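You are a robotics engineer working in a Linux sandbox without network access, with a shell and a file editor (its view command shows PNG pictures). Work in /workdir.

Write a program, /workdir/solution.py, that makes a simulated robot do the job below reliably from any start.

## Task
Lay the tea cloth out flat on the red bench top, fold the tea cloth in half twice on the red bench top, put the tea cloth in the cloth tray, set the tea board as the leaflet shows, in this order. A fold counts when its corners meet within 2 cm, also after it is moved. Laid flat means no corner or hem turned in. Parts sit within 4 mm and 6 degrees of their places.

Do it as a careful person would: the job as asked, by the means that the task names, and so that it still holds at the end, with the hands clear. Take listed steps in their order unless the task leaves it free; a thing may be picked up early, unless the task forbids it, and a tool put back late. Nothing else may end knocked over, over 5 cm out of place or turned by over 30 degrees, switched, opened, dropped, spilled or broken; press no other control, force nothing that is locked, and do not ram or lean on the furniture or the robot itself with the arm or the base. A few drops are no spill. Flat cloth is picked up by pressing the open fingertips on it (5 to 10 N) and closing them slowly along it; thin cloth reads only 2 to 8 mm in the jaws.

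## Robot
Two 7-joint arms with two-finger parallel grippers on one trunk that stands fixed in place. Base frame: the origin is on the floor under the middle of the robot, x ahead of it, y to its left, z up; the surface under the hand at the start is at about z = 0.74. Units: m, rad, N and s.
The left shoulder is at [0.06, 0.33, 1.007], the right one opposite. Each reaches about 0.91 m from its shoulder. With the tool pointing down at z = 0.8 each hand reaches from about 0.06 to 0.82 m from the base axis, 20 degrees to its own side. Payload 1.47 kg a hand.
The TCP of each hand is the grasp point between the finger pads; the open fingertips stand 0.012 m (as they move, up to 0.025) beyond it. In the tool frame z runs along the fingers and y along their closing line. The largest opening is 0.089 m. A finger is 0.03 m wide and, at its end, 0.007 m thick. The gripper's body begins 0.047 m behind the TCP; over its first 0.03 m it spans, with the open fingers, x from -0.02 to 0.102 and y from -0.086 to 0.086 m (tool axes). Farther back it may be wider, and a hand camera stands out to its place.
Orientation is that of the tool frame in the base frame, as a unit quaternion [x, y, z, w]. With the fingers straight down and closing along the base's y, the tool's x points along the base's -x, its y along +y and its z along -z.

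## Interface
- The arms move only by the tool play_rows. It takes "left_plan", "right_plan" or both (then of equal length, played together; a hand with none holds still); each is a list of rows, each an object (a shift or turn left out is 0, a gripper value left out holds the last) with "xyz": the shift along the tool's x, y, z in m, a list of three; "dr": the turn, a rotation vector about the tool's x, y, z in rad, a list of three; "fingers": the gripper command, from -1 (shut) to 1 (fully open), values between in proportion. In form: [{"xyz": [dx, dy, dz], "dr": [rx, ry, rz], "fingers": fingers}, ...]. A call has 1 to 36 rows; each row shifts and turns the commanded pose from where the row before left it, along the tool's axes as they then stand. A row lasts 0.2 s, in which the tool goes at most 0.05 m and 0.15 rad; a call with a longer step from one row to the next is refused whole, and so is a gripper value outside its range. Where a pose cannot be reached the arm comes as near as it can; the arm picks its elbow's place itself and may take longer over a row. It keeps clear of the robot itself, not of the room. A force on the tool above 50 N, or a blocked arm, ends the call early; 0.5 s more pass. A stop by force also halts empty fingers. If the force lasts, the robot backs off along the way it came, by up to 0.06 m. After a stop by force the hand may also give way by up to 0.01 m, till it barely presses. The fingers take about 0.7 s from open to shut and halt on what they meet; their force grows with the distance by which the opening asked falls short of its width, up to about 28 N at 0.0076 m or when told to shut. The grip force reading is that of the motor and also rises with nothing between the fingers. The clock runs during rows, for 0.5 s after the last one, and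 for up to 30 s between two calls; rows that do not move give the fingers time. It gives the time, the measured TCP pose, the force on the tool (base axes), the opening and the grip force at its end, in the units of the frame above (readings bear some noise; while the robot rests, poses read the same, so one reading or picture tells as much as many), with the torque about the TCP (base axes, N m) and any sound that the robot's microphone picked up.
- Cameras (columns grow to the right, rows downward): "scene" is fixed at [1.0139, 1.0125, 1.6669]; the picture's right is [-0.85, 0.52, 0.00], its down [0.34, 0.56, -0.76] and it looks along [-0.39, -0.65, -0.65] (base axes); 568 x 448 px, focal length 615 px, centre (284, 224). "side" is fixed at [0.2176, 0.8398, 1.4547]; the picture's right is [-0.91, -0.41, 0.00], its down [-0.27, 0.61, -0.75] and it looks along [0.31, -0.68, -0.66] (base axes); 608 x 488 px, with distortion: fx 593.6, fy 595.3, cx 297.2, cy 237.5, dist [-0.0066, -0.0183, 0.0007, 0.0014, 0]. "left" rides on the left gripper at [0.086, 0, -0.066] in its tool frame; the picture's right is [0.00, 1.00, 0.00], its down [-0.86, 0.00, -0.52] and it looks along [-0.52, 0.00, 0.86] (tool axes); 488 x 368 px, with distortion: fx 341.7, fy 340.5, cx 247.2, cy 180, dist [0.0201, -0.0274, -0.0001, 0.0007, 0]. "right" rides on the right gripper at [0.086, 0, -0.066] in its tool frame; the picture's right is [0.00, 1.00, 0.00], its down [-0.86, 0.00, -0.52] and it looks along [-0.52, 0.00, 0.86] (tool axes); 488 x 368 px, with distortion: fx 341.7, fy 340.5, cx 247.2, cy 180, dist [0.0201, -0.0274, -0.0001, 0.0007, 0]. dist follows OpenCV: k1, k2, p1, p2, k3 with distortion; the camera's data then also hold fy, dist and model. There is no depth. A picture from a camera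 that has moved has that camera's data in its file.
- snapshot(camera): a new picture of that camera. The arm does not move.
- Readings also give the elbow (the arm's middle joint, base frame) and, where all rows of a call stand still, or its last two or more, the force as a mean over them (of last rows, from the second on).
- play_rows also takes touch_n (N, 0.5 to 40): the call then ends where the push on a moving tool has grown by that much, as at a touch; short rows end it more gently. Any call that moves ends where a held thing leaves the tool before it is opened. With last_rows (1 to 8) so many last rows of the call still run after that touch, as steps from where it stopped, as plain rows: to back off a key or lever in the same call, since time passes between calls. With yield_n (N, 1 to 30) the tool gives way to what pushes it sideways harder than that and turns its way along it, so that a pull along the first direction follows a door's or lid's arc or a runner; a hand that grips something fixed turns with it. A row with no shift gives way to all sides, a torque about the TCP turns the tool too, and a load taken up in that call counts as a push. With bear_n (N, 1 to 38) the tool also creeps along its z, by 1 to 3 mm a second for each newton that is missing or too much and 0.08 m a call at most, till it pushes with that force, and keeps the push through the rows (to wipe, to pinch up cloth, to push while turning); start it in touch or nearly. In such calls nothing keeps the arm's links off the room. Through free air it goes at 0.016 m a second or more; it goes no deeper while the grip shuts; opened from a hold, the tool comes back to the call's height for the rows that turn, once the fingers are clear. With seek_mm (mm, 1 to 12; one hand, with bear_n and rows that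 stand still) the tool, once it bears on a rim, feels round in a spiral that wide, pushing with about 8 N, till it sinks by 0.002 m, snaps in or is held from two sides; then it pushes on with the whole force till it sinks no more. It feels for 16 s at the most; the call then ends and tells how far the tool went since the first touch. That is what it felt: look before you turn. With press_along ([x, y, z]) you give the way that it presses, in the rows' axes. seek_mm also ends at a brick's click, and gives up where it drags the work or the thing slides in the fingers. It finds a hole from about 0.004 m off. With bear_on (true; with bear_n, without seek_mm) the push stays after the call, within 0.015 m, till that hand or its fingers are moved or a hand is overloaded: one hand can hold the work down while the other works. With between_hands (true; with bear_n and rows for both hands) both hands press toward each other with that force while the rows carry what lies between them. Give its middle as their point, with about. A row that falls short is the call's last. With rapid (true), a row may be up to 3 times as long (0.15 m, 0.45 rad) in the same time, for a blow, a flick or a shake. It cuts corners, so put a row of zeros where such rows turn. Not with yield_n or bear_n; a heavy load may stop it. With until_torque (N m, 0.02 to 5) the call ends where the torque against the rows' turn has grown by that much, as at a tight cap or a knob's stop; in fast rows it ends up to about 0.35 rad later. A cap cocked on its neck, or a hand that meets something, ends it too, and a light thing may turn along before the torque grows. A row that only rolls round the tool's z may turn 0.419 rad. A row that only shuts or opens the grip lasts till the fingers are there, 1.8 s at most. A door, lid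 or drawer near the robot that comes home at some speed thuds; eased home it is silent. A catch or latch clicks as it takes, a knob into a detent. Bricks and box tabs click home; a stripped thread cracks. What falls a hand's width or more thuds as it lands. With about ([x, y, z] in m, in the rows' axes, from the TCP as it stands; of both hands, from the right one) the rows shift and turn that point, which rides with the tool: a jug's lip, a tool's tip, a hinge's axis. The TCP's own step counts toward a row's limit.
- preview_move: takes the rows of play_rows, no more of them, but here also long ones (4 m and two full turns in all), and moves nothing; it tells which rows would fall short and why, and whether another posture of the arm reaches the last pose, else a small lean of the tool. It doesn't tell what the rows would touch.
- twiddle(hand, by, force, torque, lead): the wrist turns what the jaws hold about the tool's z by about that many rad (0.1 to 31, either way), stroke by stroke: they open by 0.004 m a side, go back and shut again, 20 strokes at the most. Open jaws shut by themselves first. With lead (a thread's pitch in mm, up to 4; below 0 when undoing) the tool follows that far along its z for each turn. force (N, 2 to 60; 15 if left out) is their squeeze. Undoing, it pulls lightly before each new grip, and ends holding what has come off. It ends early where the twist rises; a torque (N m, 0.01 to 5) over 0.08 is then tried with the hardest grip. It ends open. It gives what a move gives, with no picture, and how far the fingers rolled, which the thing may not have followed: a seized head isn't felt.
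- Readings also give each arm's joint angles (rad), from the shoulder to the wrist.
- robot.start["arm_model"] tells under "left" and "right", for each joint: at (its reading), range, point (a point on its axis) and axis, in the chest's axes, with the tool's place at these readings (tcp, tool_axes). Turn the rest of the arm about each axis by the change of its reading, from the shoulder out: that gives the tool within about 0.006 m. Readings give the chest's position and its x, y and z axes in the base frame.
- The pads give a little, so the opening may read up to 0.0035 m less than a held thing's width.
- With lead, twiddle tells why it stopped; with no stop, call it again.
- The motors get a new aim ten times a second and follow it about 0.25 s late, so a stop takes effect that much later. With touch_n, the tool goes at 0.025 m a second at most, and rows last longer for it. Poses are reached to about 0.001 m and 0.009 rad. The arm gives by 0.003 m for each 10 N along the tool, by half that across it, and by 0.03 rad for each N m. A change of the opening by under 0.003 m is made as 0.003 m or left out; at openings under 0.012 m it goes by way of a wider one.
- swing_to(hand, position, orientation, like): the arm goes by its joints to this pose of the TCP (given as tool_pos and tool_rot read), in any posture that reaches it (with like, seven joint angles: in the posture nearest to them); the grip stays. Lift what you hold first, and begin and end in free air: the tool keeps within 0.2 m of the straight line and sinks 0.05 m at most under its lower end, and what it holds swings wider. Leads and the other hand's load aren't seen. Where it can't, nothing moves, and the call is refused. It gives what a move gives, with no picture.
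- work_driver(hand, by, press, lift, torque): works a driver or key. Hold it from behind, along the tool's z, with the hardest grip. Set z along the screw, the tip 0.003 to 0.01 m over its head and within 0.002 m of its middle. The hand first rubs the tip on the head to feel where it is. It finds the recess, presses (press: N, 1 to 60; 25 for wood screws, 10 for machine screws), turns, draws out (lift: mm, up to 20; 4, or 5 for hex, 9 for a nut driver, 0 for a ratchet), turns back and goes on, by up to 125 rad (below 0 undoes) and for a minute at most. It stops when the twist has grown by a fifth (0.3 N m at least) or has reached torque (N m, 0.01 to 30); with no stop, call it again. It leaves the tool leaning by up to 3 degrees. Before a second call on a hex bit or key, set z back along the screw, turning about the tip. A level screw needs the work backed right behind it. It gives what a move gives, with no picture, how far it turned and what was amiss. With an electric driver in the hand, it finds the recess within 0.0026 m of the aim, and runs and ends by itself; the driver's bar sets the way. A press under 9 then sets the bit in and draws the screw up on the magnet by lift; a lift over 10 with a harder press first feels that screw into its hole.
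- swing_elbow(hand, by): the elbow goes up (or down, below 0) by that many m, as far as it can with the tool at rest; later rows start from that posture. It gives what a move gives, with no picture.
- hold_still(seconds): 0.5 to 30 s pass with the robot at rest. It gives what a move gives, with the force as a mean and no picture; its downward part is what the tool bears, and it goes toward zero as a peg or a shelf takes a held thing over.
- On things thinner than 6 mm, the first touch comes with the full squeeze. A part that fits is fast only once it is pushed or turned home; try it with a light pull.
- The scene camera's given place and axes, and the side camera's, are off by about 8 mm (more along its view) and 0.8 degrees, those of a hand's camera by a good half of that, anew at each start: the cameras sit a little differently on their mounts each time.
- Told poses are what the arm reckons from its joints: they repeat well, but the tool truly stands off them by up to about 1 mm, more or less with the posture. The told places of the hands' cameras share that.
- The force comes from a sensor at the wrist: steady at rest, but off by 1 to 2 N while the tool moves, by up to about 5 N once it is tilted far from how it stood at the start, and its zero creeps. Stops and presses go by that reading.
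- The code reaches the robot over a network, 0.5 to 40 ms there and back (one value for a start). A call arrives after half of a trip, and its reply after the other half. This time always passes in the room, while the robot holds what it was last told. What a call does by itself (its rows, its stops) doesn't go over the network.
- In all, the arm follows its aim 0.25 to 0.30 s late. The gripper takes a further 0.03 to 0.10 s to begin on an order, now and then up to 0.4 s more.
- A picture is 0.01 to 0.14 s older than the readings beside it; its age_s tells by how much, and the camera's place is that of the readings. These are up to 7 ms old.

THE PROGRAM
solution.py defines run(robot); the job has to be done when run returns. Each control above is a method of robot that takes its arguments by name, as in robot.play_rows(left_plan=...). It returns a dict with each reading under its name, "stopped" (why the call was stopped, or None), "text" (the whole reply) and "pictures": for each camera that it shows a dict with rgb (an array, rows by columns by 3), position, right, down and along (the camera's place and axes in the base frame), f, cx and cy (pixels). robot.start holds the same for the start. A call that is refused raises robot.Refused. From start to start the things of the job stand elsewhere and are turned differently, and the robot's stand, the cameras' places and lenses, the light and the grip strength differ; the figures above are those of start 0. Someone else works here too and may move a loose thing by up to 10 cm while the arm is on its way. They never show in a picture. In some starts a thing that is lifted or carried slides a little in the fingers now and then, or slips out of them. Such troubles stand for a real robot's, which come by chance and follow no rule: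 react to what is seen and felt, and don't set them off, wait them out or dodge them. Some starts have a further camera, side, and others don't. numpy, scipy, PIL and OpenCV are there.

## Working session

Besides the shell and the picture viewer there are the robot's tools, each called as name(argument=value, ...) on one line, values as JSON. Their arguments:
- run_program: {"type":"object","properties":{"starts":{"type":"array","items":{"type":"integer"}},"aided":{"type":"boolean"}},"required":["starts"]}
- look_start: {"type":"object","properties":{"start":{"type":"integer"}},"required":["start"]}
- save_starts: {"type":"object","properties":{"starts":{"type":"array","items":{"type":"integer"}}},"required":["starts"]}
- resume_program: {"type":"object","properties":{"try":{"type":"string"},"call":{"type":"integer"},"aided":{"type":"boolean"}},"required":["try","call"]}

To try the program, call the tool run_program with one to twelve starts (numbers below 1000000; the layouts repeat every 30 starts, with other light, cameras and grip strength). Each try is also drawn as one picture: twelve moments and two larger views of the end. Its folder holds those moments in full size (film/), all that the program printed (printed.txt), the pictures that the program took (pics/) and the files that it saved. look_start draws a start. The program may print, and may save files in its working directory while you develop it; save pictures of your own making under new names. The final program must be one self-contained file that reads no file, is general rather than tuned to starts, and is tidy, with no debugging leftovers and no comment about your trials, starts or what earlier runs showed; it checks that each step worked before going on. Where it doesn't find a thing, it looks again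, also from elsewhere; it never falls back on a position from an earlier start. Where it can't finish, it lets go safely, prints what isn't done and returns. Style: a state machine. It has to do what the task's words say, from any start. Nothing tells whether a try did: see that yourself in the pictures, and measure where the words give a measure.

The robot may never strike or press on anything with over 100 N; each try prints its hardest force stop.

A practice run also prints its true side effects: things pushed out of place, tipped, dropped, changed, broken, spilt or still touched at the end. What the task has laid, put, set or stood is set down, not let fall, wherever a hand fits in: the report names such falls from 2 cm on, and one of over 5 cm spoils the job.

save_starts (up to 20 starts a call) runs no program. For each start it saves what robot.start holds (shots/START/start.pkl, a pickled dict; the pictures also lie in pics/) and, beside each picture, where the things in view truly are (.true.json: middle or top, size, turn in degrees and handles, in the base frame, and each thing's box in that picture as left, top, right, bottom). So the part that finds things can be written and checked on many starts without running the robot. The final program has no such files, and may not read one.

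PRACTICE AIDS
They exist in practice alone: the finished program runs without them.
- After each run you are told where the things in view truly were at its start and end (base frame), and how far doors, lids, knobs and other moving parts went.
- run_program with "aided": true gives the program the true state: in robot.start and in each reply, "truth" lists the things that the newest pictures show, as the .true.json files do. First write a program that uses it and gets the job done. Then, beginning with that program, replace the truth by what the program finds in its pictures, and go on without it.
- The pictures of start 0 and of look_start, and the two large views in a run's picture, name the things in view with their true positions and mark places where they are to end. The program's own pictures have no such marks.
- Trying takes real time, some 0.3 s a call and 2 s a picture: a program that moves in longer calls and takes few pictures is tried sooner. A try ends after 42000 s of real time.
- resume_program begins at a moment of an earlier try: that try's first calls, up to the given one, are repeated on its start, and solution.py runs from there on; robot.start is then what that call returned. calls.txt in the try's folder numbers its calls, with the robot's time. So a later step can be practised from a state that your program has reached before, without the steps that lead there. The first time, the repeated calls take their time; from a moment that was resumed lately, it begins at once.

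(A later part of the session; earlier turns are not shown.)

```bash
cd /workdir; cat dev/m_parts.py
```

```text
# The place of a part on the board: its recess, the level of its foot, and that of the rim it passes.
Seat = namedtuple("Seat", "kind recess base rim")
SEATS = (Seat(POT, 0, 0.012, BOARD_TOP), Seat(STRAINER, 0, 0.0375, 0.074), Seat(LID, 0, 0.07, 0.0825),
         Seat(CADDY, 1, 0.012, BOARD_TOP), *(Seat(CUP, recess, 0.012, BOARD_TOP) for recess in (2, 3, 4, 5)))
LEANS = (0, 0.15, -0.15, 0.3, -0.3, 0.45, -0.45, 0.6)


def hand_shape(width):
    """Balls that cover the hand at an opening: x, y, z in the tool frame and radius."""
    finger = [(x, y, z, radius) for x in (-0.01, 0, 0.01)
              for y, z, radius in ((0.0035, tip_length(width) - 0.004, 0.005), (0.005, 0.003, 0.006), (0.009, -0.018, 0.009))]
    finger += [(0, 0.018, -0.042, 0.017), (0, 0.02, -0.065, 0.022)]
    return np.array([(x, side * (width / 2 + y), z, radius) for x, y, z, radius in finger for side in (-1, 1)]
                    + [(0, 0, -0.085, 0.038), (0.05, 0, -0.073, 0.025), (0.085, 0, -0.073, 0.026), (0, 0, -0.13, 0.06), (0, 0, -0.2, 0.06)])


def grip_pose(kind, at, base, yaw, lean):
    """The pose that holds an upright part. The hand leans about its closing line, away from the camera's side."""
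    height = base + kind.grip + tip_length(kind.width) * np.cos(lean) + 0.013 * abs(np.sin(lean)) * (kind.height - kind.grip < 0.015)
    pose = np.r_[above(at, height), yaw, -lean * heading(yaw)]
    pose[:2] -= np.clip(height - base - kind.height + 0.004, 0, None) * np.tan(lean) * -heading(yaw)
    return pose


def in_reach(hand, pose):
    return 0.18 < wrist_distance(hand, pose) < 0.636 and abs(twist(hand, pose, pose[3])) < 2.45


class Parts:
    """Moves the parts of the tea set."""

    def __init__(self, arms, bench):
        self.arms, self.bench = arms, bench

    def placed(self, poses, shape):
        return np.array([pose[:3] + shape[:, :3] @ rotation(pose).T for pose in poses])

    def gaps(self, poses, width, skip):
        """The room that the hand has at each pose."""
        shape = hand_shape(width)
        centres = self.placed(poses, shape)
        distances, heights = self.bench.surroundings(centres, skip)
        return (np.hypot(np.maximum(distances, 0), np.maximum(centres[..., 2:] - BENCH_Z - heights, 0)).min(-1) - shape[:, 3]).min(-1)

    def best_pose(self, hand, poses, width, skip):
        """The cost and the pose of the best of those poses that are in reach and have room."""
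        other = {OTHER[hand]: self.arms.rest[OTHER[hand]]}
        poses = [pose for pose in poses if in_reach(hand, pose) and arm_gap({hand: pose, **other}) > 0.03]
        if not poses:
            return np.inf, None
        gaps = self.gaps(poses, width, skip)
        strain = np.array([abs(twist(hand, pose, pose[3])) for pose in poses])
        costs = np.where(gaps > 0.001, 100 * np.maximum(0.018 - gaps, 0) + 0.05 * strain + np.maximum(strain - 2, 0), np.inf)
        return costs.min(), poses[np.argmin(costs)]

    def holding(self, hand, part, at, base, lean, play):
        """The best pose to hold a part at a place, with the jaws wider than it by some play."""
        poses = [grip_pose(part.kind, at, base, easy_yaw(hand, at) + turn, lean) for turn in np.linspace(-2.4, 2.4, 25)]
        return self.best_pose(hand, poses, part.kind.width + play, [part])

    def plan(self, hand, part, at, base, play):
        """The cost, lean and both end poses of a carry."""
        best = (np.inf, 0, None, None)
        for lean in LEANS:
            if 2 * abs(lean) < best[0]:
                (first, start), (second, end) = (self.holding(hand, part, *place, lean, room)
                                                 for place, room in (((part.at, part.base), 0.02), ((at, base), play)))
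                best = min(best, (first + second + 2 * abs(lean), lean, start, end), key=lambda option: option[0])
        return best

    def route(self, hand, end, shape, margin, floor, skip=(), lean=None):
        """The lowest short way to a pose that clears all things. With a lean, it keeps a part upright."""
        start = self.arms.pose(hand)
        ends = np.array([start, end])
        ends[:, 3] = [twist(hand, pose, pose[3]) for pose in ends]
        middle, length = ends[:, :2].mean(0), norm(ends[1, :2] - ends[0, :2])
        side = across(unit(ends[1, :2] - ends[0, :2]))
        share = np.linspace(0, 1, 4 + int(length / 0.015))[:, None]
        best = (np.inf, None)
        for bow in sorted(np.arange(-0.3, 0.31, 0.03), key=abs):
            for skew in (1, 0.5, 2):
                poses = ends[0] + share * (ends[1] - ends[0])
                poses[:, :2] += bow * side * np.sin(PI * share ** skew)
                cost = norm(np.diff(poses[:, :2], axis=0)).sum()
                if cost >= best[0] or abs(bow) > length:
                    continue
                poses[:, 3] += [easy_yaw(hand, pose) for pose in poses]
                if lean is not None:
                    poses[:, 4:] = [-lean * heading(yaw) for yaw in poses[:, 3]]
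                    poses[:, 2] = floor
                centres = self.placed(poses, shape)
                distances, heights = self.bench.surroundings(centres, skip)
                room = shape[:, 3:] + margin * (heights < 0.125)
                over = (shape[:, 3:] + max(margin, 0.01)) * np.sqrt(np.maximum(1 - (distances.clip(0) / room) ** 2, 0))
                lifts = np.where(distances < room, BENCH_Z + heights + over - centres[..., 2:], 0)
                lifts = ndimage.maximum_filter1d(lifts.max((1, 2)).clip(0), 3)
                poses[:, 2] += lifts
                cost += 15 * lifts.max() + 15 * lifts.mean() + 5 * np.maximum(0.33 - reach(hand, poses), 0).mean()
                cost += 2 * np.mean(self.bench.inset(poses) < 0.03) * (lean is not None)
                if cost < best[0] and all(in_reach(hand, pose) for pose in poses[1:-1:2]):
                    best = (cost, poses)
        if best[1] is None:
            raise Trouble("the %s hand has no free way" % hand)
        return best[1]

    def retire(self, hand):
        arms = self.arms
        if norm(arms.pose(hand)[:3] - arms.rest[hand][:3]) > 0.03:
            arms.move({hand: [*self.route(hand, arms.rest[hand], hand_shape(OPEN), 0.02, 0)[2:-1:2], arms.rest[hand]]})
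        arms.straighten(hand)

    def travel(self, hand, pose, width):
        """Takes an empty hand to a pose, with the other one out of the way."""
        self.retire(OTHER[hand])
        self.arms.move({hand: [*self.route(hand, pose, hand_shape(OPEN), 0.02, 0)[2:-1:2], pose]}, width=width)

    def inspect(self, hand, at, base=0.0, yaw=None):
        """Looks at a place from near by. Returns the parts that show."""
        yaw = easy_yaw(hand, at) if yaw is None else yaw
        options = [(abs(turn) + 10 * (distance - 0.2), view_pose(above(at, base + 0.04), distance, yaw + turn, 0.35, hand))
                   for distance in (0.2, 0.26, 0.34) for turn in np.arange(-2.4, 2.5, 0.6)]
        for _, pose in sorted(options, key=lambda option: option[0]):
            if in_reach(hand, pose) and self.gaps([pose], OPEN, ())[0] > 0.03:
                self.travel(hand, pose, OPEN)
                return find_parts(self.arms.view(hand), base)
        raise Trouble("the %s hand cannot look at a part" % hand)

    def take(self, hand, part, at, base, play):
        """Takes a part for a carry. Returns the lean and the pose at the carry's end."""
        arms, kind = self.arms, part.kind
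        start = self.plan(hand, part, at, base, play)[2]
        for _ in range(3):
            seen = [other for other in self.inspect(hand, part.at, part.base, None if start is None else start[3])
                    if other.kind is kind and norm(other.at - part.at) < 0.03]
            if not seen:
                raise Trouble("the %s is not where it was" % kind.name)
            moved, part.at = norm(seen[0].at - part.at), seen[0].at
            if moved < 0.015:
                break
        _, lean, start, end = self.plan(hand, part, at, base, play)
        if start is None:
            raise Trouble("the %s cannot be taken" % kind.name)
        dbg(part_error, arms, part, "seen lean %.2f twists %.1f %.1f" % (lean, twist(hand, start, start[3]), twist(hand, end, end[3])))
        over = start + [0, 0, kind.height - kind.grip + 0.015, 0, 0, 0]
        self.travel(hand, over + [0, 0, 0.04, 0, 0, 0], kind.width + 0.02)
        if arms.move({hand: [over, start]}, step=0.005, touch_n=6):
            arms.shift([hand], [0, 0, 0.07], rapid=False)
            raise Trouble("the hand met something over the " + kind.name)
        arms.grip([hand], 0)
        if abs(arms.width(hand) - kind.width + 0.001) > 0.005:
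            dbg(log, "width", arms.width(hand))
            self.let_go(hand, kind.width + 0.02)
            raise Trouble("the grip on the %s is not right" % kind.name)
        return lean, end

    def let_go(self, hand, width):
        self.arms.grip([hand], width)
        self.arms.shift([hand], [0, 0, 0.05], step=0.025, rapid=False)

    def carry(self, hand, part, lean, end, rim, skip=()):
        """Carries a part low over the bench till it hangs over the rim of its place."""
        arms, kind = self.arms, part.kind
        start = arms.pose(hand)
        shape = hand_shape(kind.width)
        bottom = above(part.at, part.base + 0.004) - start[:3] + np.c_[(kind.radius - 0.004) * FAN[::4], np.zeros(8)]
        shape = np.vstack([shape, np.c_[bottom @ rotation(start), np.full(8, 0.004)]])
        floor = start[2] - part.base + 0.01
        margin = np.clip(self.gaps([start, end], kind.width, [part, *skip]).min() - 0.004, 0.002, 0.01)
        poses = self.route(hand, end, shape, margin, floor, [part, *skip], lean)
        hover = np.r_[end[:2], floor + rim - 0.002, end[3:]]
        poses[-1, 2] = max(poses[-1, 2], hover[2])
        dbg(log, "   carry", len(poses), "top %.3f" % (poses[:, 2].max() - floor), "w", arms.width(hand), "lean", lean, "gap %.3f" % margin, poses[np.argmax(poses[:, 2])][:4], end[:4])
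        arms.move({hand: [*poses, hover]}, step=0.02)

    def lower(self, hand, pose):
        """Lowers a part till it bears on something. Returns how far above the pose that is."""
        arms = self.arms
        for _ in range(2):
            arms.move({hand: np.r_[pose[:2], arms.pose(hand)[2] - 0.001, pose[3:]]}, step=0.005, touch_n=4)
        dbg(log, "   hover", (arms.pose(hand) - pose)[:2] * 1000)
        arms.move({hand: pose - [0, 0, 0.025, 0, 0, 0]}, step=0.003, touch_n=4)
        return arms.pose(hand)[2] - pose[2]

    @contextmanager
    def holding_on(self, hand, kind):
        """Lets go of a part after a carry; if that went wrong, it is first lowered where it hangs."""
        try:
            yield
        except Trouble:
            dbg(log, "   CARRY FAILED", self.arms.width(hand), self.arms.pose(hand), self.arms.last["time"])
            if self.arms.width(hand) > kind.width - 0.008:
                self.arms.shift([hand], [0, 0, BENCH_Z + 0.02 - self.arms.pose(hand)[2]], step=0.004, touch_n=4)
            raise
        finally:
            self.let_go(hand, kind.width + 0.009)

    def relay(self, hand, part, at):
        """Stands a part at another place of the bench."""
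        lean, end = self.take(hand, part, at, 0.0, 0.02)
        with self.holding_on(hand, part.kind):
            self.carry(hand, part, lean, end, 0.0)
            self.lower(hand, end)
        part.at, part.base = at, 0.0

    def seat(self, part, seat):
        """Sets a part into its place on the board, or else stands it back where it was."""
        arms, bench = self.arms, self.bench
        at = bench.place_of(seat)
        lean, end = self.take("left", part, at, seat.base, 0.008)
        start = arms.pose("left")
        with self.holding_on("left", part.kind):
            self.carry("left", part, lean, end, seat.rim)
            short = self.lower("left", end)
            dbg(log, "   SEAT", part.kind.name, "dz %.4f" % short, (arms.pose("left")[:2] - end[:2]) * 1000)
            if short > 0.003:
                arms.play({"left": [{}] * 3}, bear_n=8, seek_mm=4, press_along=(rotation(end).T @ [0, 0, -1]).tolist())
                short = arms.pose("left")[2] - end[2]
                dbg(log, "   SEEK dz %.4f" % short, (arms.pose("left")[:2] - end[:2]) * 1000)
            if short > 0.003:
                arms.shift(["left"], [0, 0, seat.rim + 0.008 - seat.base], step=0.01)
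                self.carry("left", Part(part.kind, at, seat.rim + 0.008), lean, start, 0.0, [part])
                self.lower("left", start)
        if abs(short + 0.002) > 0.005:
            raise Trouble("the %s does not go into its place" % part.kind.name)
        part.at, part.base = at, seat.base
        bench.loose.remove(part)
        bench.seated[seat] = part

    def review_board(self):
        """Looks where the board is, whether the parts on it are in their places, and whether others stand on it."""
        bench = self.bench
        self.travel("left", bench.board_pose(0.36), OPEN)
        view = self.arms.view("left")
        bench.take_board(fit_board([view], bench.board, self.arms.mounts["left"], False)[0])
        dbg(save_board, self, view)
        for recess in {seat.recess for seat in bench.seated}:
            seat = max((seat for seat in bench.seated if seat.recess == recess), key=lambda seat: seat.base)
            at = bench.place_of(seat)
            looks = chain([find_parts(view, seat.base)], (self.inspect("left", at, seat.base, easy_yaw("left", at) + turn) for turn in (0, 1.5, -1.5)))
            if not any(part.kind is seat.kind and norm(part.at - at) < 0.005 for parts in looks for part in parts):
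                print("the %s is not in its place" % seat.kind.name)
                dbg(log, "NOT IN PLACE", seat.kind.name, seat.recess)
                del bench.seated[seat]
        return view

    def strays(self, view, seat):
        """The parts for a seat that stand on the board without having been set there."""
        bench = self.bench
        parts = [part for part in find_parts(view, seat.base) if norm(part.at - bench.place_of(seat)) < 0.008]
        parts += [part for part in find_parts(view, BOARD_TOP) if bench.board.distance(part.at) < 0
                  and all(norm(part.at - other.at) > 0.025 for other in parts + list(bench.seated.values()))]
        return [part for part in parts if part.kind is seat.kind]

    def move_aside(self, part, cost):
        """Stands a part at the free place with the least cost, by the hand that does it best, if one can."""
        bench = self.bench
        places = MAP.points()[::4, ::4].reshape(-1, 2)
        places = places[bench.inset(places) > 0.05]
        distances, heights = bench.surroundings(places, [part])
        room = (distances - np.where(heights > 0.066, 0.05, 0)).min(-1)
        costs = np.where(room > 0.05, cost(places) + 5 * np.maximum(0.07 - room, 0), np.inf)
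        best = (np.inf, None, None)
        for hand in HANDS:
            if any(np.isfinite(self.holding(hand, part, part.at, part.base, lean, 0.02)[0]) for lean in LEANS):
                own = np.where(abs(reach(hand, places) - 0.485) < 0.215, costs, np.inf)
                for index in np.argsort(own)[:120:8]:
                    if own[index] < best[0]:
                        effort = self.plan(hand, part, places[index], 0.0, 0.02)[0] + 20 * max(0.3 - reach(hand, part.at), 0)
                        best = min(best, (own[index] + effort, hand, places[index]), key=lambda option: option[0])
                        if np.isfinite(effort):
                            break
        if best[1] is None:
            return False
        dbg(log, "relay", part.kind.name, best[1], part.at, best[2])
        self.relay(best[1], part, best[2])
        return True

    def bring_near(self, part, seat):
        """Hands a part on along the bench if the left hand cannot take it to the board. Returns whether it did."""
        if 0.28 < reach("left", part.at) < 0.7 and np.isfinite(self.plan("left", part, self.bench.place_of(seat), seat.base, 0.008)[0]):
            return False
        if not self.move_aside(part, lambda places: norm(places - part.at) + 10 * np.maximum(abs(reach("left", places) - 0.48) - 0.14, 0)
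                               + 10 * np.maximum(self.arms.rest["right"][1] + 0.33 - places[:, 1], 0) + (norm(places - part.at) < 0.05)):
            raise Trouble("the %s is out of reach" % part.kind.name)
        return True
```

```bash
cd /workdir; sed -n 1,330p dev/m_cloth.py
```

```text
CLOTH_SIDE = 0.295
SHUT_TIP = tip_length(0.003)
PLEAT = 0.055
HEM_INSET = 0.014
BLUNT = 0.0105


def tips_at(hand, xy, height, yaw, lean=(0, 0)):
    """The pose with the shut fingertips at a height over a place of the bench."""
    return pose_at(hand, above(xy, height), yaw, lean, beyond=SHUT_TIP)


def outline_of(mask, grid):
    """The edge of a region, anticlockwise, as points 2 mm apart."""
    found = cv2.findContours(mask.astype(np.uint8), cv2.RETR_EXTERNAL, cv2.CHAIN_APPROX_NONE)[0]
    edge = max(found, key=len)[:, 0, ::-1].astype(float)
    edge = grid.low + grid.cell * ndimage.gaussian_filter1d(edge, 1.5, axis=0, mode="wrap")
    edge = np.vstack([edge, edge[:1]])
    run = np.r_[0, np.cumsum(norm(np.diff(edge, axis=0)))]
    even = np.arange(0, run[-1], 0.002)
    edge = np.c_[np.interp(even, run, edge[:, 0]), np.interp(even, run, edge[:, 1])]
    return edge if cv2.contourArea(edge.astype(np.float32), True) > 0 else edge[::-1]


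def fit_line(points):
    way = np.linalg.svd(points - points.mean(0), full_matrices=False)[2][0]
    return points.mean(0), way * np.sign(way @ (points[-1] - points[0]) + 1e-12)


def crossing(first, second):
    (p, e), (q, f) = first, second
    return p + e * np.linalg.solve(np.c_[e, -f], q - p)[0]


Hem = namedtuple("Hem", "way length")
Corner = namedtuple("Corner", "at hems skew")


def corners_of(edge):
    """The corners of an outline, with the straight edges that leave them."""
    ahead, behind = np.roll(edge, -9, 0) - edge, np.roll(edge, 9, 0) - edge
    bend = np.arctan2(ahead[:, 0] * behind[:, 1] - ahead[:, 1] * behind[:, 0], (ahead * behind).sum(1)) % (2 * PI)
    corners = []
    for i in np.flatnonzero((bend == ndimage.minimum_filter1d(bend, 15, mode="wrap")) & (bend < 2.3)):
        lines, hems = [], []
        for way in (1, -1):
            points = edge[(i + way * np.arange(160)) % len(edge)]
            count = 10
            while count < 159:
                sag = (points[3:count + 1] - points[3]) @ across(unit(points[count + 1] - points[3]))
                if abs(sag).max() > 0.003 + 0.00005 * count:
                    break
                count += 1
            lines.append(fit_line(points[3:min(count, 36)]))
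            hems.append(Hem(lines[-1][1], count * 0.002))
        angle = np.arccos(np.clip(hems[0].way @ hems[1].way, -1, 1))
        if 0.5 < angle < 2.3:
            tip = crossing(*lines)
            corners.append(Corner(tip if norm(tip - edge[i]) < 0.008 else edge[i], hems, abs(angle - PI / 2)))
    return corners


def quad_of(edge):
    """The four corners that the straight sides of a roughly rectangular outline make."""
    box = cv2.boxPoints(cv2.minAreaRect((edge * 1000).astype(np.float32))) / 1000
    lines = []
    for p, q in zip(box, np.roll(box, -1, 0)):
        along, off = (edge - p) @ unit(q - p) / norm(q - p), abs((edge - p) @ across(unit(q - p)))
        points = edge[(along > 0.1) & (along < 0.9) & (off < 0.03)]
        lines.append(fit_line(points if len(points) >= 10 else np.array([p, q])))
    return np.array([crossing(lines[i - 1], lines[i]) for i in range(4)])


class Sight:
    """The cloth as it lies in a picture."""

    def __init__(self, view, grid, allowed, level):
        image, shown = view.plan(grid, BENCH_Z + level, view.tints())
        mask = shown & allowed & (image[..., 0] > 0.3) & (image[..., 1] > -0.17) & (image[..., 2] > -0.9)
        mask = ndimage.binary_opening(ndimage.binary_closing(mask, iterations=2))
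        mask = largest(ndimage.binary_fill_holes(mask))
        self.area = mask.sum() * grid.cell ** 2
        if self.area < 0.004:
            raise Trouble("the cloth is not in view")
        self.edge = outline_of(mask, grid)
        self.centre = grid.points()[mask].mean(0)
        depth = ndimage.distance_transform_edt(mask)
        self.core = grid.points()[depth > 0.8 * depth.max()]
        room = ndimage.distance_transform_edt(shown & allowed) * grid.cell
        self.corners = [c for c in corners_of(self.edge) if grid.sample(room, c.at) > 0.004]
        self.quad = quad_of(self.edge)
        self.sides = norm(self.quad - np.roll(self.quad, 1, 0))
        self.middles = (self.quad + np.roll(self.quad, 1, 0)) / 2
        self.tips, self.cuts = map(np.array, zip(*[self.corner_near(i) for i in range(4)]))

    def corner_near(self, i):
        """Where the hems at a corner of the quad meet, and how far short of that the cloth ends."""
        corner = self.quad[i]
        out = unit(unit(corner - self.quad[i - 1]) + unit(corner - self.quad[i - 3]))
        at = np.argmax(self.edge @ out)
        lines = [fit_line(self.edge[(at + way * np.arange(14, 34)) % len(self.edge)]) for way in (1, -1)]
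        if abs(lines[0][1] @ lines[1][1]) > 0.6:
            return self.edge[at], 0.05
        tip = crossing(*lines)
        return tip, (tip - self.edge[at]) @ out

    def dent(self):
        """How far the outline falls back from the quad, away from its corners."""
        inward = np.array([(self.edge - p) @ across(unit(q - p)) for p, q in zip(self.quad, np.roll(self.quad, -1, 0))])
        return abs(inward).min(0)[norm(self.edge[:, None] - self.quad).min(1) > 0.02].max()

    def open_share(self):
        return self.area / CLOTH_SIDE ** 2

    def is_flat(self):
        return self.open_share() > 0.97 and self.sides.min() > 0.285 and self.cuts.max() < BLUNT and self.dent() < 0.008

    def is_stack(self):
        return 0.12 < self.sides.min() and self.sides.max() < 0.175 and self.dent() < 0.02

    def best_hem(self):
        """The two corners that most likely end a whole hem, or None."""
        best = (-np.inf, None)
        for i, p in enumerate(self.corners):
            for q in self.corners[:i]:
                length, way = norm(q.at - p.at), unit(q.at - p.at)
                if 0.24 < length < 0.315 and min(max(h.way @ way for h in p.hems), max(-h.way @ way for h in q.hems)) > 0.9:
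                    score = sum(min(h.length, 0.15) for h in p.hems + q.hems) - 0.5 * (p.skew + q.skew) - 8 * max(0.288 - length, 0)
                    best = max(best, (score, (p.at, q.at)), key=lambda option: option[0])
        return best[1]


def side_bearing(hand):
    """The way in which a hand faces the cloth that hangs from the other."""
    return -SIDE[hand] * (PI / 2 - 0.2)


def hanging_mask(view):
    """The cloth that hangs into a picture taken from the side."""
    image = view.tints()
    mask = (image[..., 0] > 0.25) & (image[..., 1] > -0.15) & (view.clear > 0)
    return ndimage.binary_opening(ndimage.binary_closing(mask, iterations=2))


def hung_at(pose, offsets):
    """Where points of a hanging cloth are, given from the fingertips and turning with the hand."""
    return pose[:3] + SHUT_TIP * rotation(pose)[:, 2] + offsets @ Rot.from_euler("z", pose[3]).as_matrix().T


def tip_from_views(views, clear):
    """The low point of a hanging cloth at which most pictures show a tip before the clear bench."""
    cells = np.mgrid[-0.14:0.14:0.004, -0.14:0.14:0.004, 0.012:0.13:0.004].reshape(3, -1).T
    offsets = cells - [0, 0, hung_at(views[-1][1], np.zeros(3))[2] - BENCH_Z]
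    votes = np.zeros(len(cells))
    for view, pose in views:
        mask = hanging_mask(view)
        under = cv2.dilate(np.roll(mask, 1, 0).astype(np.uint8), np.ones((10, 21), np.uint8), anchor=(10, 9))
        tips = np.argwhere(mask & (under == 0))[:, ::-1]
        tips = tips[clear(view.ground(tips, BENCH_Z))] if len(tips) else tips
        pixels = view.project(hung_at(pose, offsets))
        if len(tips):
            votes += np.exp(-spatial.KDTree(tips).query(pixels, distance_upper_bound=30)[0] ** 2 / 200)
        votes -= np.minimum(lookup(ndimage.distance_transform_edt(~mask & (view.clear > 0)), pixels) / 20, 1) ** 2
    best = np.argmax(np.where(votes > 1.3, votes - 20 * cells[:, 2], -np.inf))
    dbg(log, "votes", votes[best], cells[best])
    return offsets[best] if votes[best] > 1.3 else None


def lay_track(length, drag):
    """How far a hand still has to go, and its height, as it lays down what hangs from it."""
    arc = [(1.0, 1.0, 1.0), (0.66, 0.79, 0.5), (0.24, 0.39, 0.3), (0.06, 0.16, 0.2)]
    return ([(length + drag + 0.025, length + 0.025)]
            + [(length * far + drag * share, length * high) for far, high, share in arc] + [(0, 0.01)])


class Cloth:
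    """Looks at the cloth, pinches it and lets it go."""

    def __init__(self, arms, bench):
        self.arms, self.bench = arms, bench
        self.inward = {}

    def look(self, hand, at, distance=0.5, level=0.002, within=None):
        grid = Grid(at - 0.3, at + 0.3, 0.0015)
        self.arms.move({hand: view_pose(above(at - [0.06 * distance, 0], 0), distance, PI, hand=hand)}, width=OPEN)
        view = self.arms.view(hand)
        sight = Sight(view, grid, within.distance(grid.points()) < 0.04 if within else self.bench.open_cells(grid), level)
        dbg(show_sight, self, view, sight, grid)
        return sight

    def retire(self, hands):
        self.arms.move({hand: [self.arms.pose(hand) + [0, 0, 0.08, 0, 0, 0], self.arms.rest[hand]] for hand in hands})
        for hand in hands:
            self.arms.straighten(hand)

    def holds(self, hand):
        return 0.0006 < self.arms.width(hand) < 0.012

    def let_go(self):
        """Lays down whatever hangs from the hands, and takes them away."""
        arms, zone = self.arms, self.bench.zone
        holders = [hand for hand in HANDS if self.holds(hand) and arms.tip(hand)[2] > BENCH_Z + 0.04]
        away = [hand for hand in HANDS if hand not in holders and norm(arms.pose(hand)[:3] - arms.rest[hand][:3]) > 0.03]
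        for hand in away:
            arms.grip([hand], np.clip(arms.width(hand) + 0.02, 0.05, OPEN))
        for hand in sorted(away, key=lambda hand: -arms.pose(hand)[0]):
            arms.shift([hand], [0, 0, max(BENCH_Z + 0.16 - arms.pose(hand)[2], 0)], step=0.02, rapid=False)
            arms.move({hand: arms.rest[hand]}, rapid=False)
        if holders:
            arms.move({hand: [tips_at(hand, zone + [far, SIDE[hand] * 0.1], high, arms.pose(hand)[3])
                              for far, high in ((0.05, 0.3), (0.02, 0.15), (-0.1, 0.03))] for hand in holders}, step=0.03, rapid=False)
            arms.grip(holders, 0.05)
            arms.shift(holders, [0, 0, 0.05], step=0.02, rapid=False)
            self.retire(holders)

    def grip_yaw(self, hand, place, way, turn=None):
        """The yaw for jaws that close along a way; with a turn, they are to lay out the cloth afterwards."""
        ends = [] if turn is None else [self.bench.zone + [x, SIDE[hand] * 0.15] for x in (-0.15, 0.15)]
        changes = np.array([0] + [turn + easy_yaw(hand, place) - easy_yaw(hand, end) for end in ends])

        def cost(yaw):
            strain = abs(twist(hand, place, yaw) + changes).max()
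            facing = heading(yaw + (turn or 0))
            distances, heights = self.bench.surroundings(place - 0.09 * heading(yaw))
            return (max(strain, 2.2) + 10 * max(strain - 2.8, 0) + max(facing[1] * SIDE[hand], 0) + 0.05 * facing[0]
                    + 100 * max(0.045 - distances[heights > 0.07].min(), 0))
        return min((angle_of(way) + PI / 2, angle_of(way) - PI / 2), key=cost)

    def strain(self, places, yaws):
        """How hard it is for both hands to work at these places at once."""
        gap = min(arm_gap({hand: tips_at(hand, places[hand], z, yaws[hand]) for hand in HANDS}) for z in (0, 0.12))
        return 10 * sum(max(reach(hand, places[hand]) - 0.66, 0) for hand in HANDS) + 100 * max(0.01 - gap, 0)

    def pinch(self, grips, width, lead=1.0, lift=0.025):
        """Gathers a pleat. Each hand's grip is the place of its outer finger, the way to its inner
        finger and its yaw; with a lead of 1 the inner finger stays put, with 0 both move alike."""
        arms = self.arms
        ways = {}
        for hand, (place, inward, yaw) in grips.items():
            middle = place + inward * (width / 2 + 0.0035)
            ways[hand] = [pose_at(hand, above(middle, z), yaw, beyond=tip_length(width)) for z in (0.12, 0.035)]
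        arms.move(ways, width=width)
        for hand in grips:
            arms.shift([hand], [0, 0, BENCH_Z - 0.008 - arms.tip(hand)[2]], step=0.005, touch_n=3)
        self.inward.update({hand: rotation(arms.pose(hand)).T @ np.r_[grips[hand][1], 0] for hand in grips})
        self.slide_jaws(grips, np.r_[np.arange(width, 0.0125, -0.006), 0], lead, 9)
        arms.shift(grips, [0, 0, lift], step=0.0125)
        dbg(st, arms, "held", grips)
        if not all(self.holds(hand) for hand in grips):
            raise Trouble("the pinch holds no cloth")

    def slide_jaws(self, hands, widths, lead, force):
        plans = {hand: [{}, {}] + [{"fingers": finger_command(new), "xyz": (self.inward[hand] * lead * (old - new) / 2).tolist()}
                                   for old, new in zip(widths, widths[1:])] + [{}] for hand in hands}
        self.arms.play(plans, bear_n=force)

    def unpinch(self, hands, width=PLEAT, lead=1.0, floor=0.002):
        """Presses the pleats down and draws them out again."""
        arms = self.arms
        arms.move({hand: arms.pose(hand) + [0, 0, BENCH_Z + floor - arms.tip(hand)[2], 0, 0, 0] for hand in hands}, step=0.01)
        self.slide_jaws(hands, np.r_[0.003, np.arange(0.012, width + 0.008, 0.006)], lead, 6)
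        arms.shift(hands, [0, 0, 0.04], step=0.02, rapid=False)

    def slip_off(self, hand, width, *then):
        """Opens a hand a little and draws it back along its fingers."""
        arms = self.arms
        arms.grip([hand], width)
        pose = arms.pose(hand)
        arms.move({hand: [pose - np.r_[0.033 * rotation(pose)[:, 2], 0, 0, 0], *then]}, step=0.02)


class Spreader(Cloth):
    """Gets the cloth to lie flat."""

    def take_up(self, sight, turn):
        """Takes the cloth by the top of a heap, or else by a pleat, and lifts it. Returns the hand."""
        arms = self.arms
        place = sight.core[np.argmax(sight.core @ heading(turn))]
        hand = "left" if reach("left", place) < max(reach("right", place), 0.62) else "right"
        arms.move({OTHER[hand]: arms.rest[OTHER[hand]]})
        if sight.open_share() < 0.6:
            arms.move({hand: [tips_at(hand, place, z, PI) for z in (0.13, 0.075)]}, width=0.04)
            arms.move({hand: tips_at(hand, place, 0.02, PI)}, step=0.005, touch_n=2)
            arms.grip([hand], 0)
            dbg(st, arms, "ridge", [hand])
        if not self.holds(hand):
            self.pinch({hand: (place - [0, 0.03], heading(PI / 2), PI)}, 0.06, 0)
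        arms.move({hand: [tips_at(hand, place, 0.42, PI), self.hang(hand, 0.42)]}, step=0.03)
        return hand

    def set_heap(self, hand, place):
        self.arms.move({hand: [tips_at(hand, place, z, PI) for z in (0.42, 0.04)]}, step=0.03)
        self.arms.grip([hand], 0.05)
        self.arms.shift([hand], [0, 0, 0.05], step=0.02, rapid=False)
        self.retire([hand])

    def hang(self, holder, height, turn=0.0):
        """The pose in which a hand lets the cloth hang over the work place."""
        return tips_at(holder, self.bench.zone, height, easy_yaw(holder, self.bench.zone) + SIDE[holder] * turn)

    def hanging_tip(self, holder, height):
        """Turns the hanging cloth before the other hand's camera. Returns its lowest tip."""
        arms, viewer, zone = self.arms, OTHER[holder], self.bench.zone
        post = view_pose(above(zone, 0.1), 0.36, side_bearing(viewer), -0.55)
        plane = np.mgrid[-0.12:0.12:0.004, 0.004:0.1:0.004]
        plane = above(zone, 0) + plane[0, ..., None] * np.r_[across(heading(post[3])), 0] + plane[1, ..., None] * [0, 0, 1]
        for _ in range(5):
            arms.move({holder: self.hang(holder, height, 2.0), viewer: post})
            view = arms.view(viewer, 0.8)
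            cloth = lookup(hanging_mask(view), view.project(plane))
            lowest = plane[cloth][:, 2].min() - BENCH_Z if cloth.sum() > 20 else 0.145
            height = float(np.clip(height + 0.055 - lowest, 0.16, 0.47))
            if 0.006 < lowest < 0.1:
                break
        views = []
        for turn in np.linspace(2.0, -1.0, 6):
            arms.move({holder: self.hang(holder, height, turn)})
            views.append((arms.view(viewer, 0.6), arms.pose(holder)))
        tip = tip_from_views(views, lambda points: abs(points[:, :2] - zone).max(1) < 0.22)
        dbg(check_tip, self, views, tip)
        if tip is None:
            raise Trouble("no tip of the hanging cloth shows")
        return tip

    def take_tip(self, holder, tip):
        """The free hand takes a hanging tip from the side, and the holder lets go. Returns who holds."""
        arms, taker = self.arms, OTHER[holder]
        length = -tip[2]
        way = heading(side_bearing(taker))
        ahead = np.r_[way, 0]
```

```bash
cd /workdir; sed -n 331,700p dev/m_cloth.py
```

```text
        pose = min((self.hang(holder, length + 0.13, turn) for turn in np.linspace(-1.0, 2.2, 17)),
                   key=lambda pose: hung_at(pose, tip) @ ahead + 0.005 * heading(pose[3])[1] * SIDE[holder])
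        aim = hung_at(pose, tip) + [0, 0, 0.012]

        def sideways(point):
            return pose_at(taker, point, angle_of(way), way * (PI / 2 - 0.3), beyond=0.008)

        arms.move({holder: pose, taker: sideways(aim - 0.15 * ahead + [0, 0, 0.04])})
        arms.move({taker: sideways(aim - 0.06 * ahead)}, width=0.075)
        arms.move({taker: sideways(aim)}, step=0.02)
        arms.grip([taker], 0)
        dbg(st, arms, "air")
        if not self.holds(taker):
            arms.shift([taker], -0.15 * ahead + [0, 0, 0.04], width=OPEN)
            return holder
        span = max(0.75 * length, 0.1)
        arms.move({hand: tips_at(hand, self.bench.zone + [0, SIDE[hand] * span / 2], 0.4, -SIDE[hand] * PI / 2, [0, -SIDE[hand] * 0.45])
                   for hand in HANDS}, step=0.03)
        arms.grip([holder], OPEN)
        arms.shift([holder], [0, SIDE[holder] * 0.15, 0.03])
        return taker

    def look_past(self, holder):
        """Looks at the cloth with the free hand, and returns the corners that show."""
        corners = self.look(OTHER[holder], self.bench.zone - [0, SIDE[holder] * 0.03]).corners
        if not corners:
            raise Trouble("no corner of the cloth shows")
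        return corners

    def hoist(self, holder):
        self.arms.move({holder: self.hang(holder, 0.44), OTHER[holder]: self.arms.rest[OTHER[holder]]})
        if self.arms.askew(holder):
            self.arms.swing(holder, self.hang(holder, 0.44))
        if not self.holds(holder):
            raise Trouble("the cloth has left the hand")

    def lay_kite(self, holder, length, turn):
        """Lays down what hangs from one hand, so that its lowest corner trails flat. Returns that corner."""
        bench, side = self.bench, SIDE[holder]
        end = np.array([max(bench.zone[0] - 0.2, bench.near + 0.01), bench.zone[1] + side * 0.15])
        while reach(holder, end) < 0.29:
            end[0] += 0.005
        depth = min(bench.far - 0.04, bench.zone[0] + 0.2) - end[0]
        trail = heading(-side * max(np.arccos(min(depth / (length + 0.07), 1)), 0.5))
        poses = [tips_at(holder, end + trail * far, high, -side * (PI / 2 + turn)) for far, high in lay_track(length, 0.045)]
        self.hoist(holder)
        self.arms.move({holder: poses[0]})
        self.arms.move({holder: poses[1:]}, step=0.03)
        return max(self.look_past(holder), key=lambda corner: corner.at @ trail)

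    def pinch_hem(self, hand, corner, hem, width, skip=0.0):
        """Pinches along a hem while the other hand holds the cloth."""
        way, other = corner.hems[hem].way, corner.hems[1 - hem].way
        place = corner.at + way * (0.008 + skip) + HEM_INSET * unit(other - way * (other @ way))
        turn = wrap(PI / 2 - angle_of(SIDE[hand] * (place + way * width - self.arms.tip(OTHER[hand])[:2])))
        self.pinch({hand: (place, way, self.grip_yaw(hand, place, way, turn))}, width)

    def side_corner(self, holder):
        """The corner that lies a hem's length from a hand, and the number of that hem; or None."""
        held, found = self.arms.tip(holder)[:2], []
        for corner in self.look_past(holder):
            aims = [hem.way @ unit(held - corner.at) for hem in corner.hems]
            hem = int(np.argmax(aims))
            if (0.2 < norm(held - corner.at) < 0.325 and corner.skew < 0.35 and aims[hem] > 0.8
                    and corner.hems[hem].length > 0.07 and corner.hems[1 - hem].length > 0.025):
                found.append((corner, hem))
        return max(found, key=lambda option: option[0].at[0], default=None)

    def open_kite(self, holder, length, turn, least):
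        """From a hold on one corner, lays the cloth out by a second one. Returns whether that one showed.
        It goes on only if the trailing corner has a straight hem of the least length."""
        hand = OTHER[holder]
        corner = self.lay_kite(holder, length, turn)
        hem = int(corner.hems[1].length > corner.hems[0].length)
        dbg(log, "kite", turn, [h.length for h in corner.hems])
        if corner.hems[hem].length < least:
            return False
        self.pinch_hem(hand, corner, hem, 0.07, np.clip(corner.hems[hem].length - 0.085, 0, 0.05))
        self.lay_pair(1, 0.255, 0.42, holder)
        self.unpinch([hand])
        self.retire([hand])
        found = self.side_corner(holder)
        if not found:
            return False
        corner, hem = found
        self.pinch_hem(hand, corner, hem, PLEAT)
        self.lay_pair(-1, 0.29, 0.32, holder, SIDE[holder] * 0.04)
        self.arms.grip([holder], 0.05)
        self.retire([holder])
        self.unpinch([hand])
        self.retire([hand])
        return True

    def stretch(self, most):
        arms = self.arms
        apart = arms.tip("left") - arms.tip("right")
        arms.move({hand: arms.pose(hand) + np.r_[SIDE[hand] * unit(apart) * (most - norm(apart)) / 2, 0, 0, 0] for hand in HANDS},
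                  step=0.005, touch_n=1.5)
        dbg(log, "stretch", norm(apart), norm(arms.tip("left") - arms.tip("right")))
        return norm(arms.tip("left") - arms.tip("right"))

    def lay_pair(self, trail, length, most, holder=None, aside=0.0, tilt=0.0):
        """Lifts what both hands hold, squares it to the robot and lays it down, trailing to +x or -x. A holder has
        a corner, not a pleat. With a tilt the fingers lean after the cloth, and stay above the bench."""
        arms, zone = self.arms, self.bench.zone
        apart = (arms.tip("left") - arms.tip("right"))[:2]
        middle = (arms.tip("left") + arms.tip("right"))[:2] / 2
        turn = wrap(PI / 2 - angle_of(apart))
        yaws = {hand: arms.pose(hand)[3] for hand in HANDS}
        turns = {hand: twist(hand, zone, -SIDE[hand] * PI / 2) - twist(hand, zone, yaws[hand]) if hand == holder else turn for hand in HANDS}

        def both(centre, high, span, done, lean):
            line = heading(angle_of(apart) + done * turn)
            return {hand: tips_at(hand, centre + SIDE[hand] * line * span / 2, high, yaws[hand] + done * turns[hand],
                                  -SIDE[hand] * lean * line + [trail * tilt * done, 0]) for hand in HANDS}

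        def follow(stages, step):
            arms.move({hand: [stage[hand] for stage in stages] for hand in HANDS}, step=step)

        def crowding(end):
            places = [end + [0, SIDE[hand] * (most - 0.04 + 0.1 * (hand != holder)) / 2] for hand in HANDS]
            return max(0.025 - self.bench.surroundings(places)[0].min(), 0)

        x = max(zone[0] - trail * (CLOTH_SIDE / 2 - HEM_INSET), 0.28)
        end = min((np.array([x, zone[1] + aside + shift]) for shift in (0, 0.02, -0.02, 0.04, -0.04, 0.06, -0.06)), key=crowding)
        room = self.bench.far - 0.03 - end[0] if trail > 0 else end[0] - 0.2
        track = lay_track(length, np.clip(room - length - 0.025, 0.01, 0.05))
        start, top = end + [trail * track[0][0], 0], track[0][1] + 0.02
        span = min(norm(apart) - 0.005, 0.29)
        lifted = middle + 0.6 * (zone - middle)
        follow([both(middle, 0.08, span, 0, 0.1), both(lifted, top, span, 0, 0.2)]
               + [both(lifted + done * (start - lifted), top, span, done, 0.2) for done in (0.25, 0.5, 0.75, 1)], 0.035)
        span = self.stretch(most) - 0.004
        follow([both(end + [trail * far, 0], high, span, 1, 0.2 * min(high / 0.1, 1)) for far, high in track[:-1]]
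               + ([] if tilt else [both(end, 0.028, span, 1, 0), both(end, 0.006, span - 0.03, 1, 0)]), 0.03)

    def take_hem(self, ends, body, skip):
        """Pinches a hem near both its ends. Returns the way in which the cloth trails if it keeps the same face up."""
        options = []
        for left, right in (ends, ends[::-1]):
            line = unit(left - right)
            turn = wrap(PI / 2 - angle_of(line))
            side = np.sign(across(line) @ (body - left))
            places = {hand: corner + side * HEM_INSET * across(line) - SIDE[hand] * skip * line for hand, corner in zip(HANDS, (left, right))}
            yaws = {hand: self.grip_yaw(hand, places[hand], line, turn) for hand in HANDS}
            grips = {hand: (places[hand], -SIDE[hand] * line, yaws[hand]) for hand in HANDS}
            options.append((abs(turn) + self.strain({hand: places[hand] - SIDE[hand] * PLEAT * line for hand in HANDS}, yaws), grips, -side))
        cost, grips, trail = min(options, key=lambda option: option[0])
        dbg(log, "hem cost %.2f" % cost)
        if cost > 6.5:
            raise Trouble("the arms have no room at that hem")
        self.pinch(grips, PLEAT)
        return trail

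    def lay_anew(self, ends, body):
        """Takes the cloth by both ends of a hem and lays it out again."""
        trail = self.take_hem(ends, body, 0.008)
        self.lay_pair(trail, 0.285, norm(self.arms.tip("left") - self.arms.tip("right")) + 0.03)
        self.unpinch(HANDS)
        self.retire(HANDS)

    def turn_over(self, sight):
        """Takes the far hem and lays the cloth toward the robot, so that a corner that was turned under comes on top."""
        far = np.argmax(sight.middles[:, 0])
        self.take_hem((sight.quad[far], sight.quad[far - 1]), sight.centre, 0.015)
        self.lay_pair(1, 0.285, norm(self.arms.tip("left") - self.arms.tip("right")) + 0.03, tilt=0.65)
        self.arms.grip(HANDS, 0.025)
        self.arms.shift(HANDS, [-0.03, 0, 0.03], step=0.02, rapid=False)
        self.retire(HANDS)

    def pull_apart(self, tips, cuts):
        """Presses near two opposite corners and draws them apart. If one is blunt, that hand goes on,
        just clear of the cloth, and turns out the flap that may lie on top."""
        arms = self.arms
        insets = 0.035 + 2 * np.maximum(cuts - 0.005, 0)
        options = []
        for order in ((0, 1), (1, 0)):
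            ends = dict(zip(HANDS, order))
            outward = {hand: unit(tips[end] - tips[1 - end]) for hand, end in ends.items()}
            places = {hand: tips[end] - insets[end] * outward[hand] for hand, end in ends.items()}
            yaws = {hand: self.grip_yaw(hand, places[hand], outward[hand]) for hand in HANDS}
            options.append((self.strain(places, yaws) - outward["left"][1], ends, outward, places, yaws))
        _, ends, outward, places, yaws = min(options, key=lambda option: option[0])
        arms.move({hand: [tips_at(hand, places[hand], z, yaws[hand]) for z in (0.1, 0.025)] for hand in HANDS}, width=0.014)
        for hand in HANDS:
            arms.shift([hand], [0, 0, -0.033], step=0.005, touch_n=2)
        pull = np.clip(0.43 - norm(tips[0] - tips[1]), 0.014, 0.09) / 2
        count = int(pull / 0.004) + 1
        arms.nudge({hand: [np.zeros(3)] + [np.r_[outward[hand] * pull / count, 0]] * count for hand in HANDS}, bear_n=4)
        sweeper = max(HANDS, key=lambda hand: cuts[ends[hand]])
        dbg(st, arms, "pulled")
        if cuts[ends[sweeper]] > 0.008:
            count = int((insets[ends[sweeper]] - pull + 0.012) / 0.008) + 1
            arms.nudge({sweeper: [np.array([0, 0, 0.001])] * 3 + [np.r_[0.008 * outward[sweeper], 0]] * count})
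            dbg(st, arms, "swept", [sweeper])
        arms.nudge({hand: [np.array([0, 0, z]) for z in (0.0007,) * 5 + (0.01, 0.02)] for hand in HANDS})
        self.retire(HANDS)

    def smooth(self, sight):
        """Draws out both diagonals, the one with the blunter corner last."""
        for i in sorted((0, 1), key=lambda i: sight.cuts[i::2].max()):
            self.pull_apart(sight.tips[i::2], sight.cuts[i::2])


class Folder(Cloth):
    """Folds the flat cloth and puts it away."""

    def fold_first(self, sight):
        """Lifts the middle line at both hems and lays the halves down together, keeping hold of it.
        Returns where the loose corners should lie."""
        arms = self.arms
        ends = {hand: sight.middles[np.argmax(SIDE[hand] * sight.middles[:, 1])] for hand in HANDS}
        line = unit(ends["left"] - ends["right"])
        ends = {hand: ends[hand] - SIDE[hand] * 0.012 * line for hand in HANDS}
        way, todo = across(line), HANDS
        for aside in (0, 0.003, -0.003):
            self.pinch({hand: (ends[hand] + way * (aside - 0.0235), way, angle_of(-SIDE[hand] * line)) for hand in todo}, 0.04, 0, 0.01)
            todo = [hand for hand in todo if arms.width(hand) > 0.005]
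            if not todo:
                break
            self.unpinch(todo, 0.04, 0)
        else:
            raise Trouble("the middle line does not come up cleanly")
        half = np.array([0, norm(ends["left"] - ends["right"]) / 2])
        track = lay_track(0.137, 0.03)
        ways = {}
        for hand in HANDS:
            lay = [tips_at(hand, self.bench.fold + SIDE[hand] * half - [far, 0], max(high, 0.02), -SIDE[hand] * PI / 2,
                           [-0.8 * (1 - (high - 0.01) / track[0][1]), 0]) for far, high in track]
            ways[hand] = [tips_at(hand, arms.tip(hand), 0.19, arms.pose(hand)[3]), lay[0] + [0, 0, 0.03, 0, 0, 0], *lay]
        arms.move({hand: way[:3] for hand, way in ways.items()}, step=0.03)
        arms.wait(0.5)
        arms.move({hand: way[3:] for hand, way in ways.items()}, step=0.02)
        return self.bench.fold + np.array([[-0.129, -CLOTH_SIDE / 2], [-0.129, CLOTH_SIDE / 2]])

    def loose_corners(self, expected):
        """The loose corners at the right and the left end of the once-folded cloth."""
        corners = self.look("left", expected.mean(0) + [0.04, 0], 0.42).corners
        found = np.array([min([corner.at for corner in corners] + [place + 1], key=lambda at: norm(at - place)) for place in expected])
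        dbg(log, "loose", found, "off", (found - expected) * 1000)
        if norm(found - expected).max() > 0.04:
            raise Trouble("the first fold is not clean")
        return found

    def fold_second(self, corners):
        """The left hand raises the fold, so that the right can take the short side by its faces and turn it over."""
        arms, chord, depth = self.arms, 0.074, 0.026
        self.slip_off("left", 0.016, tips_at("left", arms.tip("left") + [0.02, 0, 0], 0.12, -PI / 2))
        corners = self.loose_corners(corners)
        along = unit(corners[1] - corners[0])
        back = -across(along)

        def at(a, b):
            return corners[0] + a * along + b * back

        def ridge(a, b, high, lean=0.4):
            return tips_at("left", at(a, b), high, angle_of(-along), -0.5 * along - lean * back)

        def side(a, high):
            return pose_at("right", above(at(a, 0.084), high), angle_of(-back) + 0.55, 0.8 * along, tip_length(0.04))

        arms.move({"left": ridge(0.117, 0.135, 0.14)}, width=0.045)
        arms.move({"right": tips_at("right", at(0.024, 0.107), 0.06, angle_of(along), -0.5 * back), "left": ridge(0.117, 0.135, 0.1)}, step=0.02)
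        arms.move({"left": ridge(0.085, 0.11, 0.025)}, step=0.015)
        arms.grip(["left"], 0)
        dbg(st, arms, "ridge", ["left"])
        if not self.holds("left"):
            raise Trouble("the fold was missed")
        self.slip_off("right", 0.016, tips_at("right", at(-0.05, 0.13), 0.13, angle_of(along) + 0.3, 0.3 * along - 0.2 * back), side(-0.05, 0.1))
        arms.move({"left": ridge(0.091, 0.0975, 0.054)}, step=0.015)
        for low in (0.022, 0.018, 0.027):
            arms.move({"right": side(-0.04, 0.04)}, width=0.04)
            dbg(side_shot, arms, "right", "raised")
            arms.move({"right": [side(-0.02, low), side(depth, low)]}, step=0.01)
            arms.grip(["right"], 0)
            dbg(st, arms, "side", ["right"])
            if arms.width("right") > min(arms.width("left"), 0.0025) - 0.00025:
                break
            arms.grip(["right"], 0.04)
            arms.move({"right": side(-0.02, low)}, step=0.01, rapid=False)
        else:
            raise Trouble("the short side was not taken whole")
        arms.move({"right": tips_at("right", at(depth, chord), 0.024, angle_of(-back), 0.7 * along), "left": ridge(0.077, 0.122, 0.018, 0.6)}, step=0.01)
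        self.slip_off("left", 0.02, ridge(0.177, 0.14, 0.15, 0))
        corners = self.loose_corners(corners)
        along = unit(corners[1] - corners[0])
        back = -across(along)
        chord, length = (arms.tip("right")[:2] - corners[0]) @ back + 0.005, norm(corners[1] - corners[0])
        dbg(log, "chord", chord, "depth", (arms.tip("right")[:2] - corners[0]) @ along, "length", length)
        arms.move({"left": arms.rest["left"]})
        way = [tips_at("right", at(a, chord), high, angle_of(-back), lean * along) for a, high, lean in (
            (0.054, 0.05, 0.3), (0.11, 0.05, -0.24), (length - 0.09, 0.04, -0.4), (length - 0.031, 0.024, -0.4), (length - 0.011, 0.018, -0.4))]
        arms.move({"right": way}, step=0.02)
        self.slip_off("right", 0.02, tips_at("right", at(length + 0.012, chord), 0.1, angle_of(-back)))
        self.retire(["right"])
        return at(0.75 * length, chord)

    def stow(self, sight):
        """Gathers the folded cloth from its closed side and draws it into the tray, with its hems trailing."""
        arms, tray, width = self.arms, self.bench.tray, 0.068
        centre, far = sight.quad.mean(0), sight.middles[np.argmax(sight.middles[:, 0])]
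        way = unit(sight.middles[np.argmin(sight.middles[:, 0])] - far)
        place = far + 0.008 * way - 0.01 * across(way)

        def effort(option):
            yaw, turn = option
            trail = turned(way, turn)
            distances, heights = self.bench.surroundings(tray.centre + 0.15 * trail)
            first = twist("left", centre, yaw)
            last = first + turn + easy_yaw("left", centre) - easy_yaw("left", tray.centre)
            return (0.3 * abs(turn) + 0.1 * heading(yaw)[1] + 10 * max(abs(first) - 2.4, abs(last) - 2.4, 0)
                    + 10 * abs(tips_at("left", tray.centre + 0.04 * unit(tray.centre - SHOULDER["left"][:2]), 0, yaw)[4:] @ trail)
                    + 50 * max(0.09 - distances[heights > 0.04].min(), 0) + 5 * max(reach("left", tray.centre + 0.15 * trail) - 0.72, 0)
                    + 20 * max(0.08 - self.bench.inset(tray.centre + 0.15 * trail), 0))

        yaw, turn = min(((angle_of(way) + side * PI / 2, wrap(tray.yaw + k * PI / 2 - angle_of(way))) for side in (-1, 1) for k in range(4)), key=effort)
        self.pinch({"left": (place, way, yaw)}, width, 1, 0.02)
        goal, trail = tray.centre + turned(place + (width - 0.001) * way - centre, turn), turned(way, turn)
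        lean = tips_at("left", goal - 0.04 * trail, 0, yaw + turn)[4:]
        dbg(log, "stow yaw %.2f turn %.2f" % (yaw, turn), "lean", lean, "trail", trail)
        track = ((0.15, 0.16), (0.14, 0.085), (0.085, 0.083), (0.06, 0.062), (0.03, 0.043), (-0.006, 0.033), (0, 0.015), (0, 0.012))
        arms.move({"left": [tips_at("left", arms.tip("left"), 0.16, yaw)]
                   + [tips_at("left", goal + far * trail, high, yaw + turn, lean) for far, high in track]}, step=0.025)
        dbg(scene_spread, arms, "over tray")
        self.unpinch(["left"], width, 1, 0.009)
```

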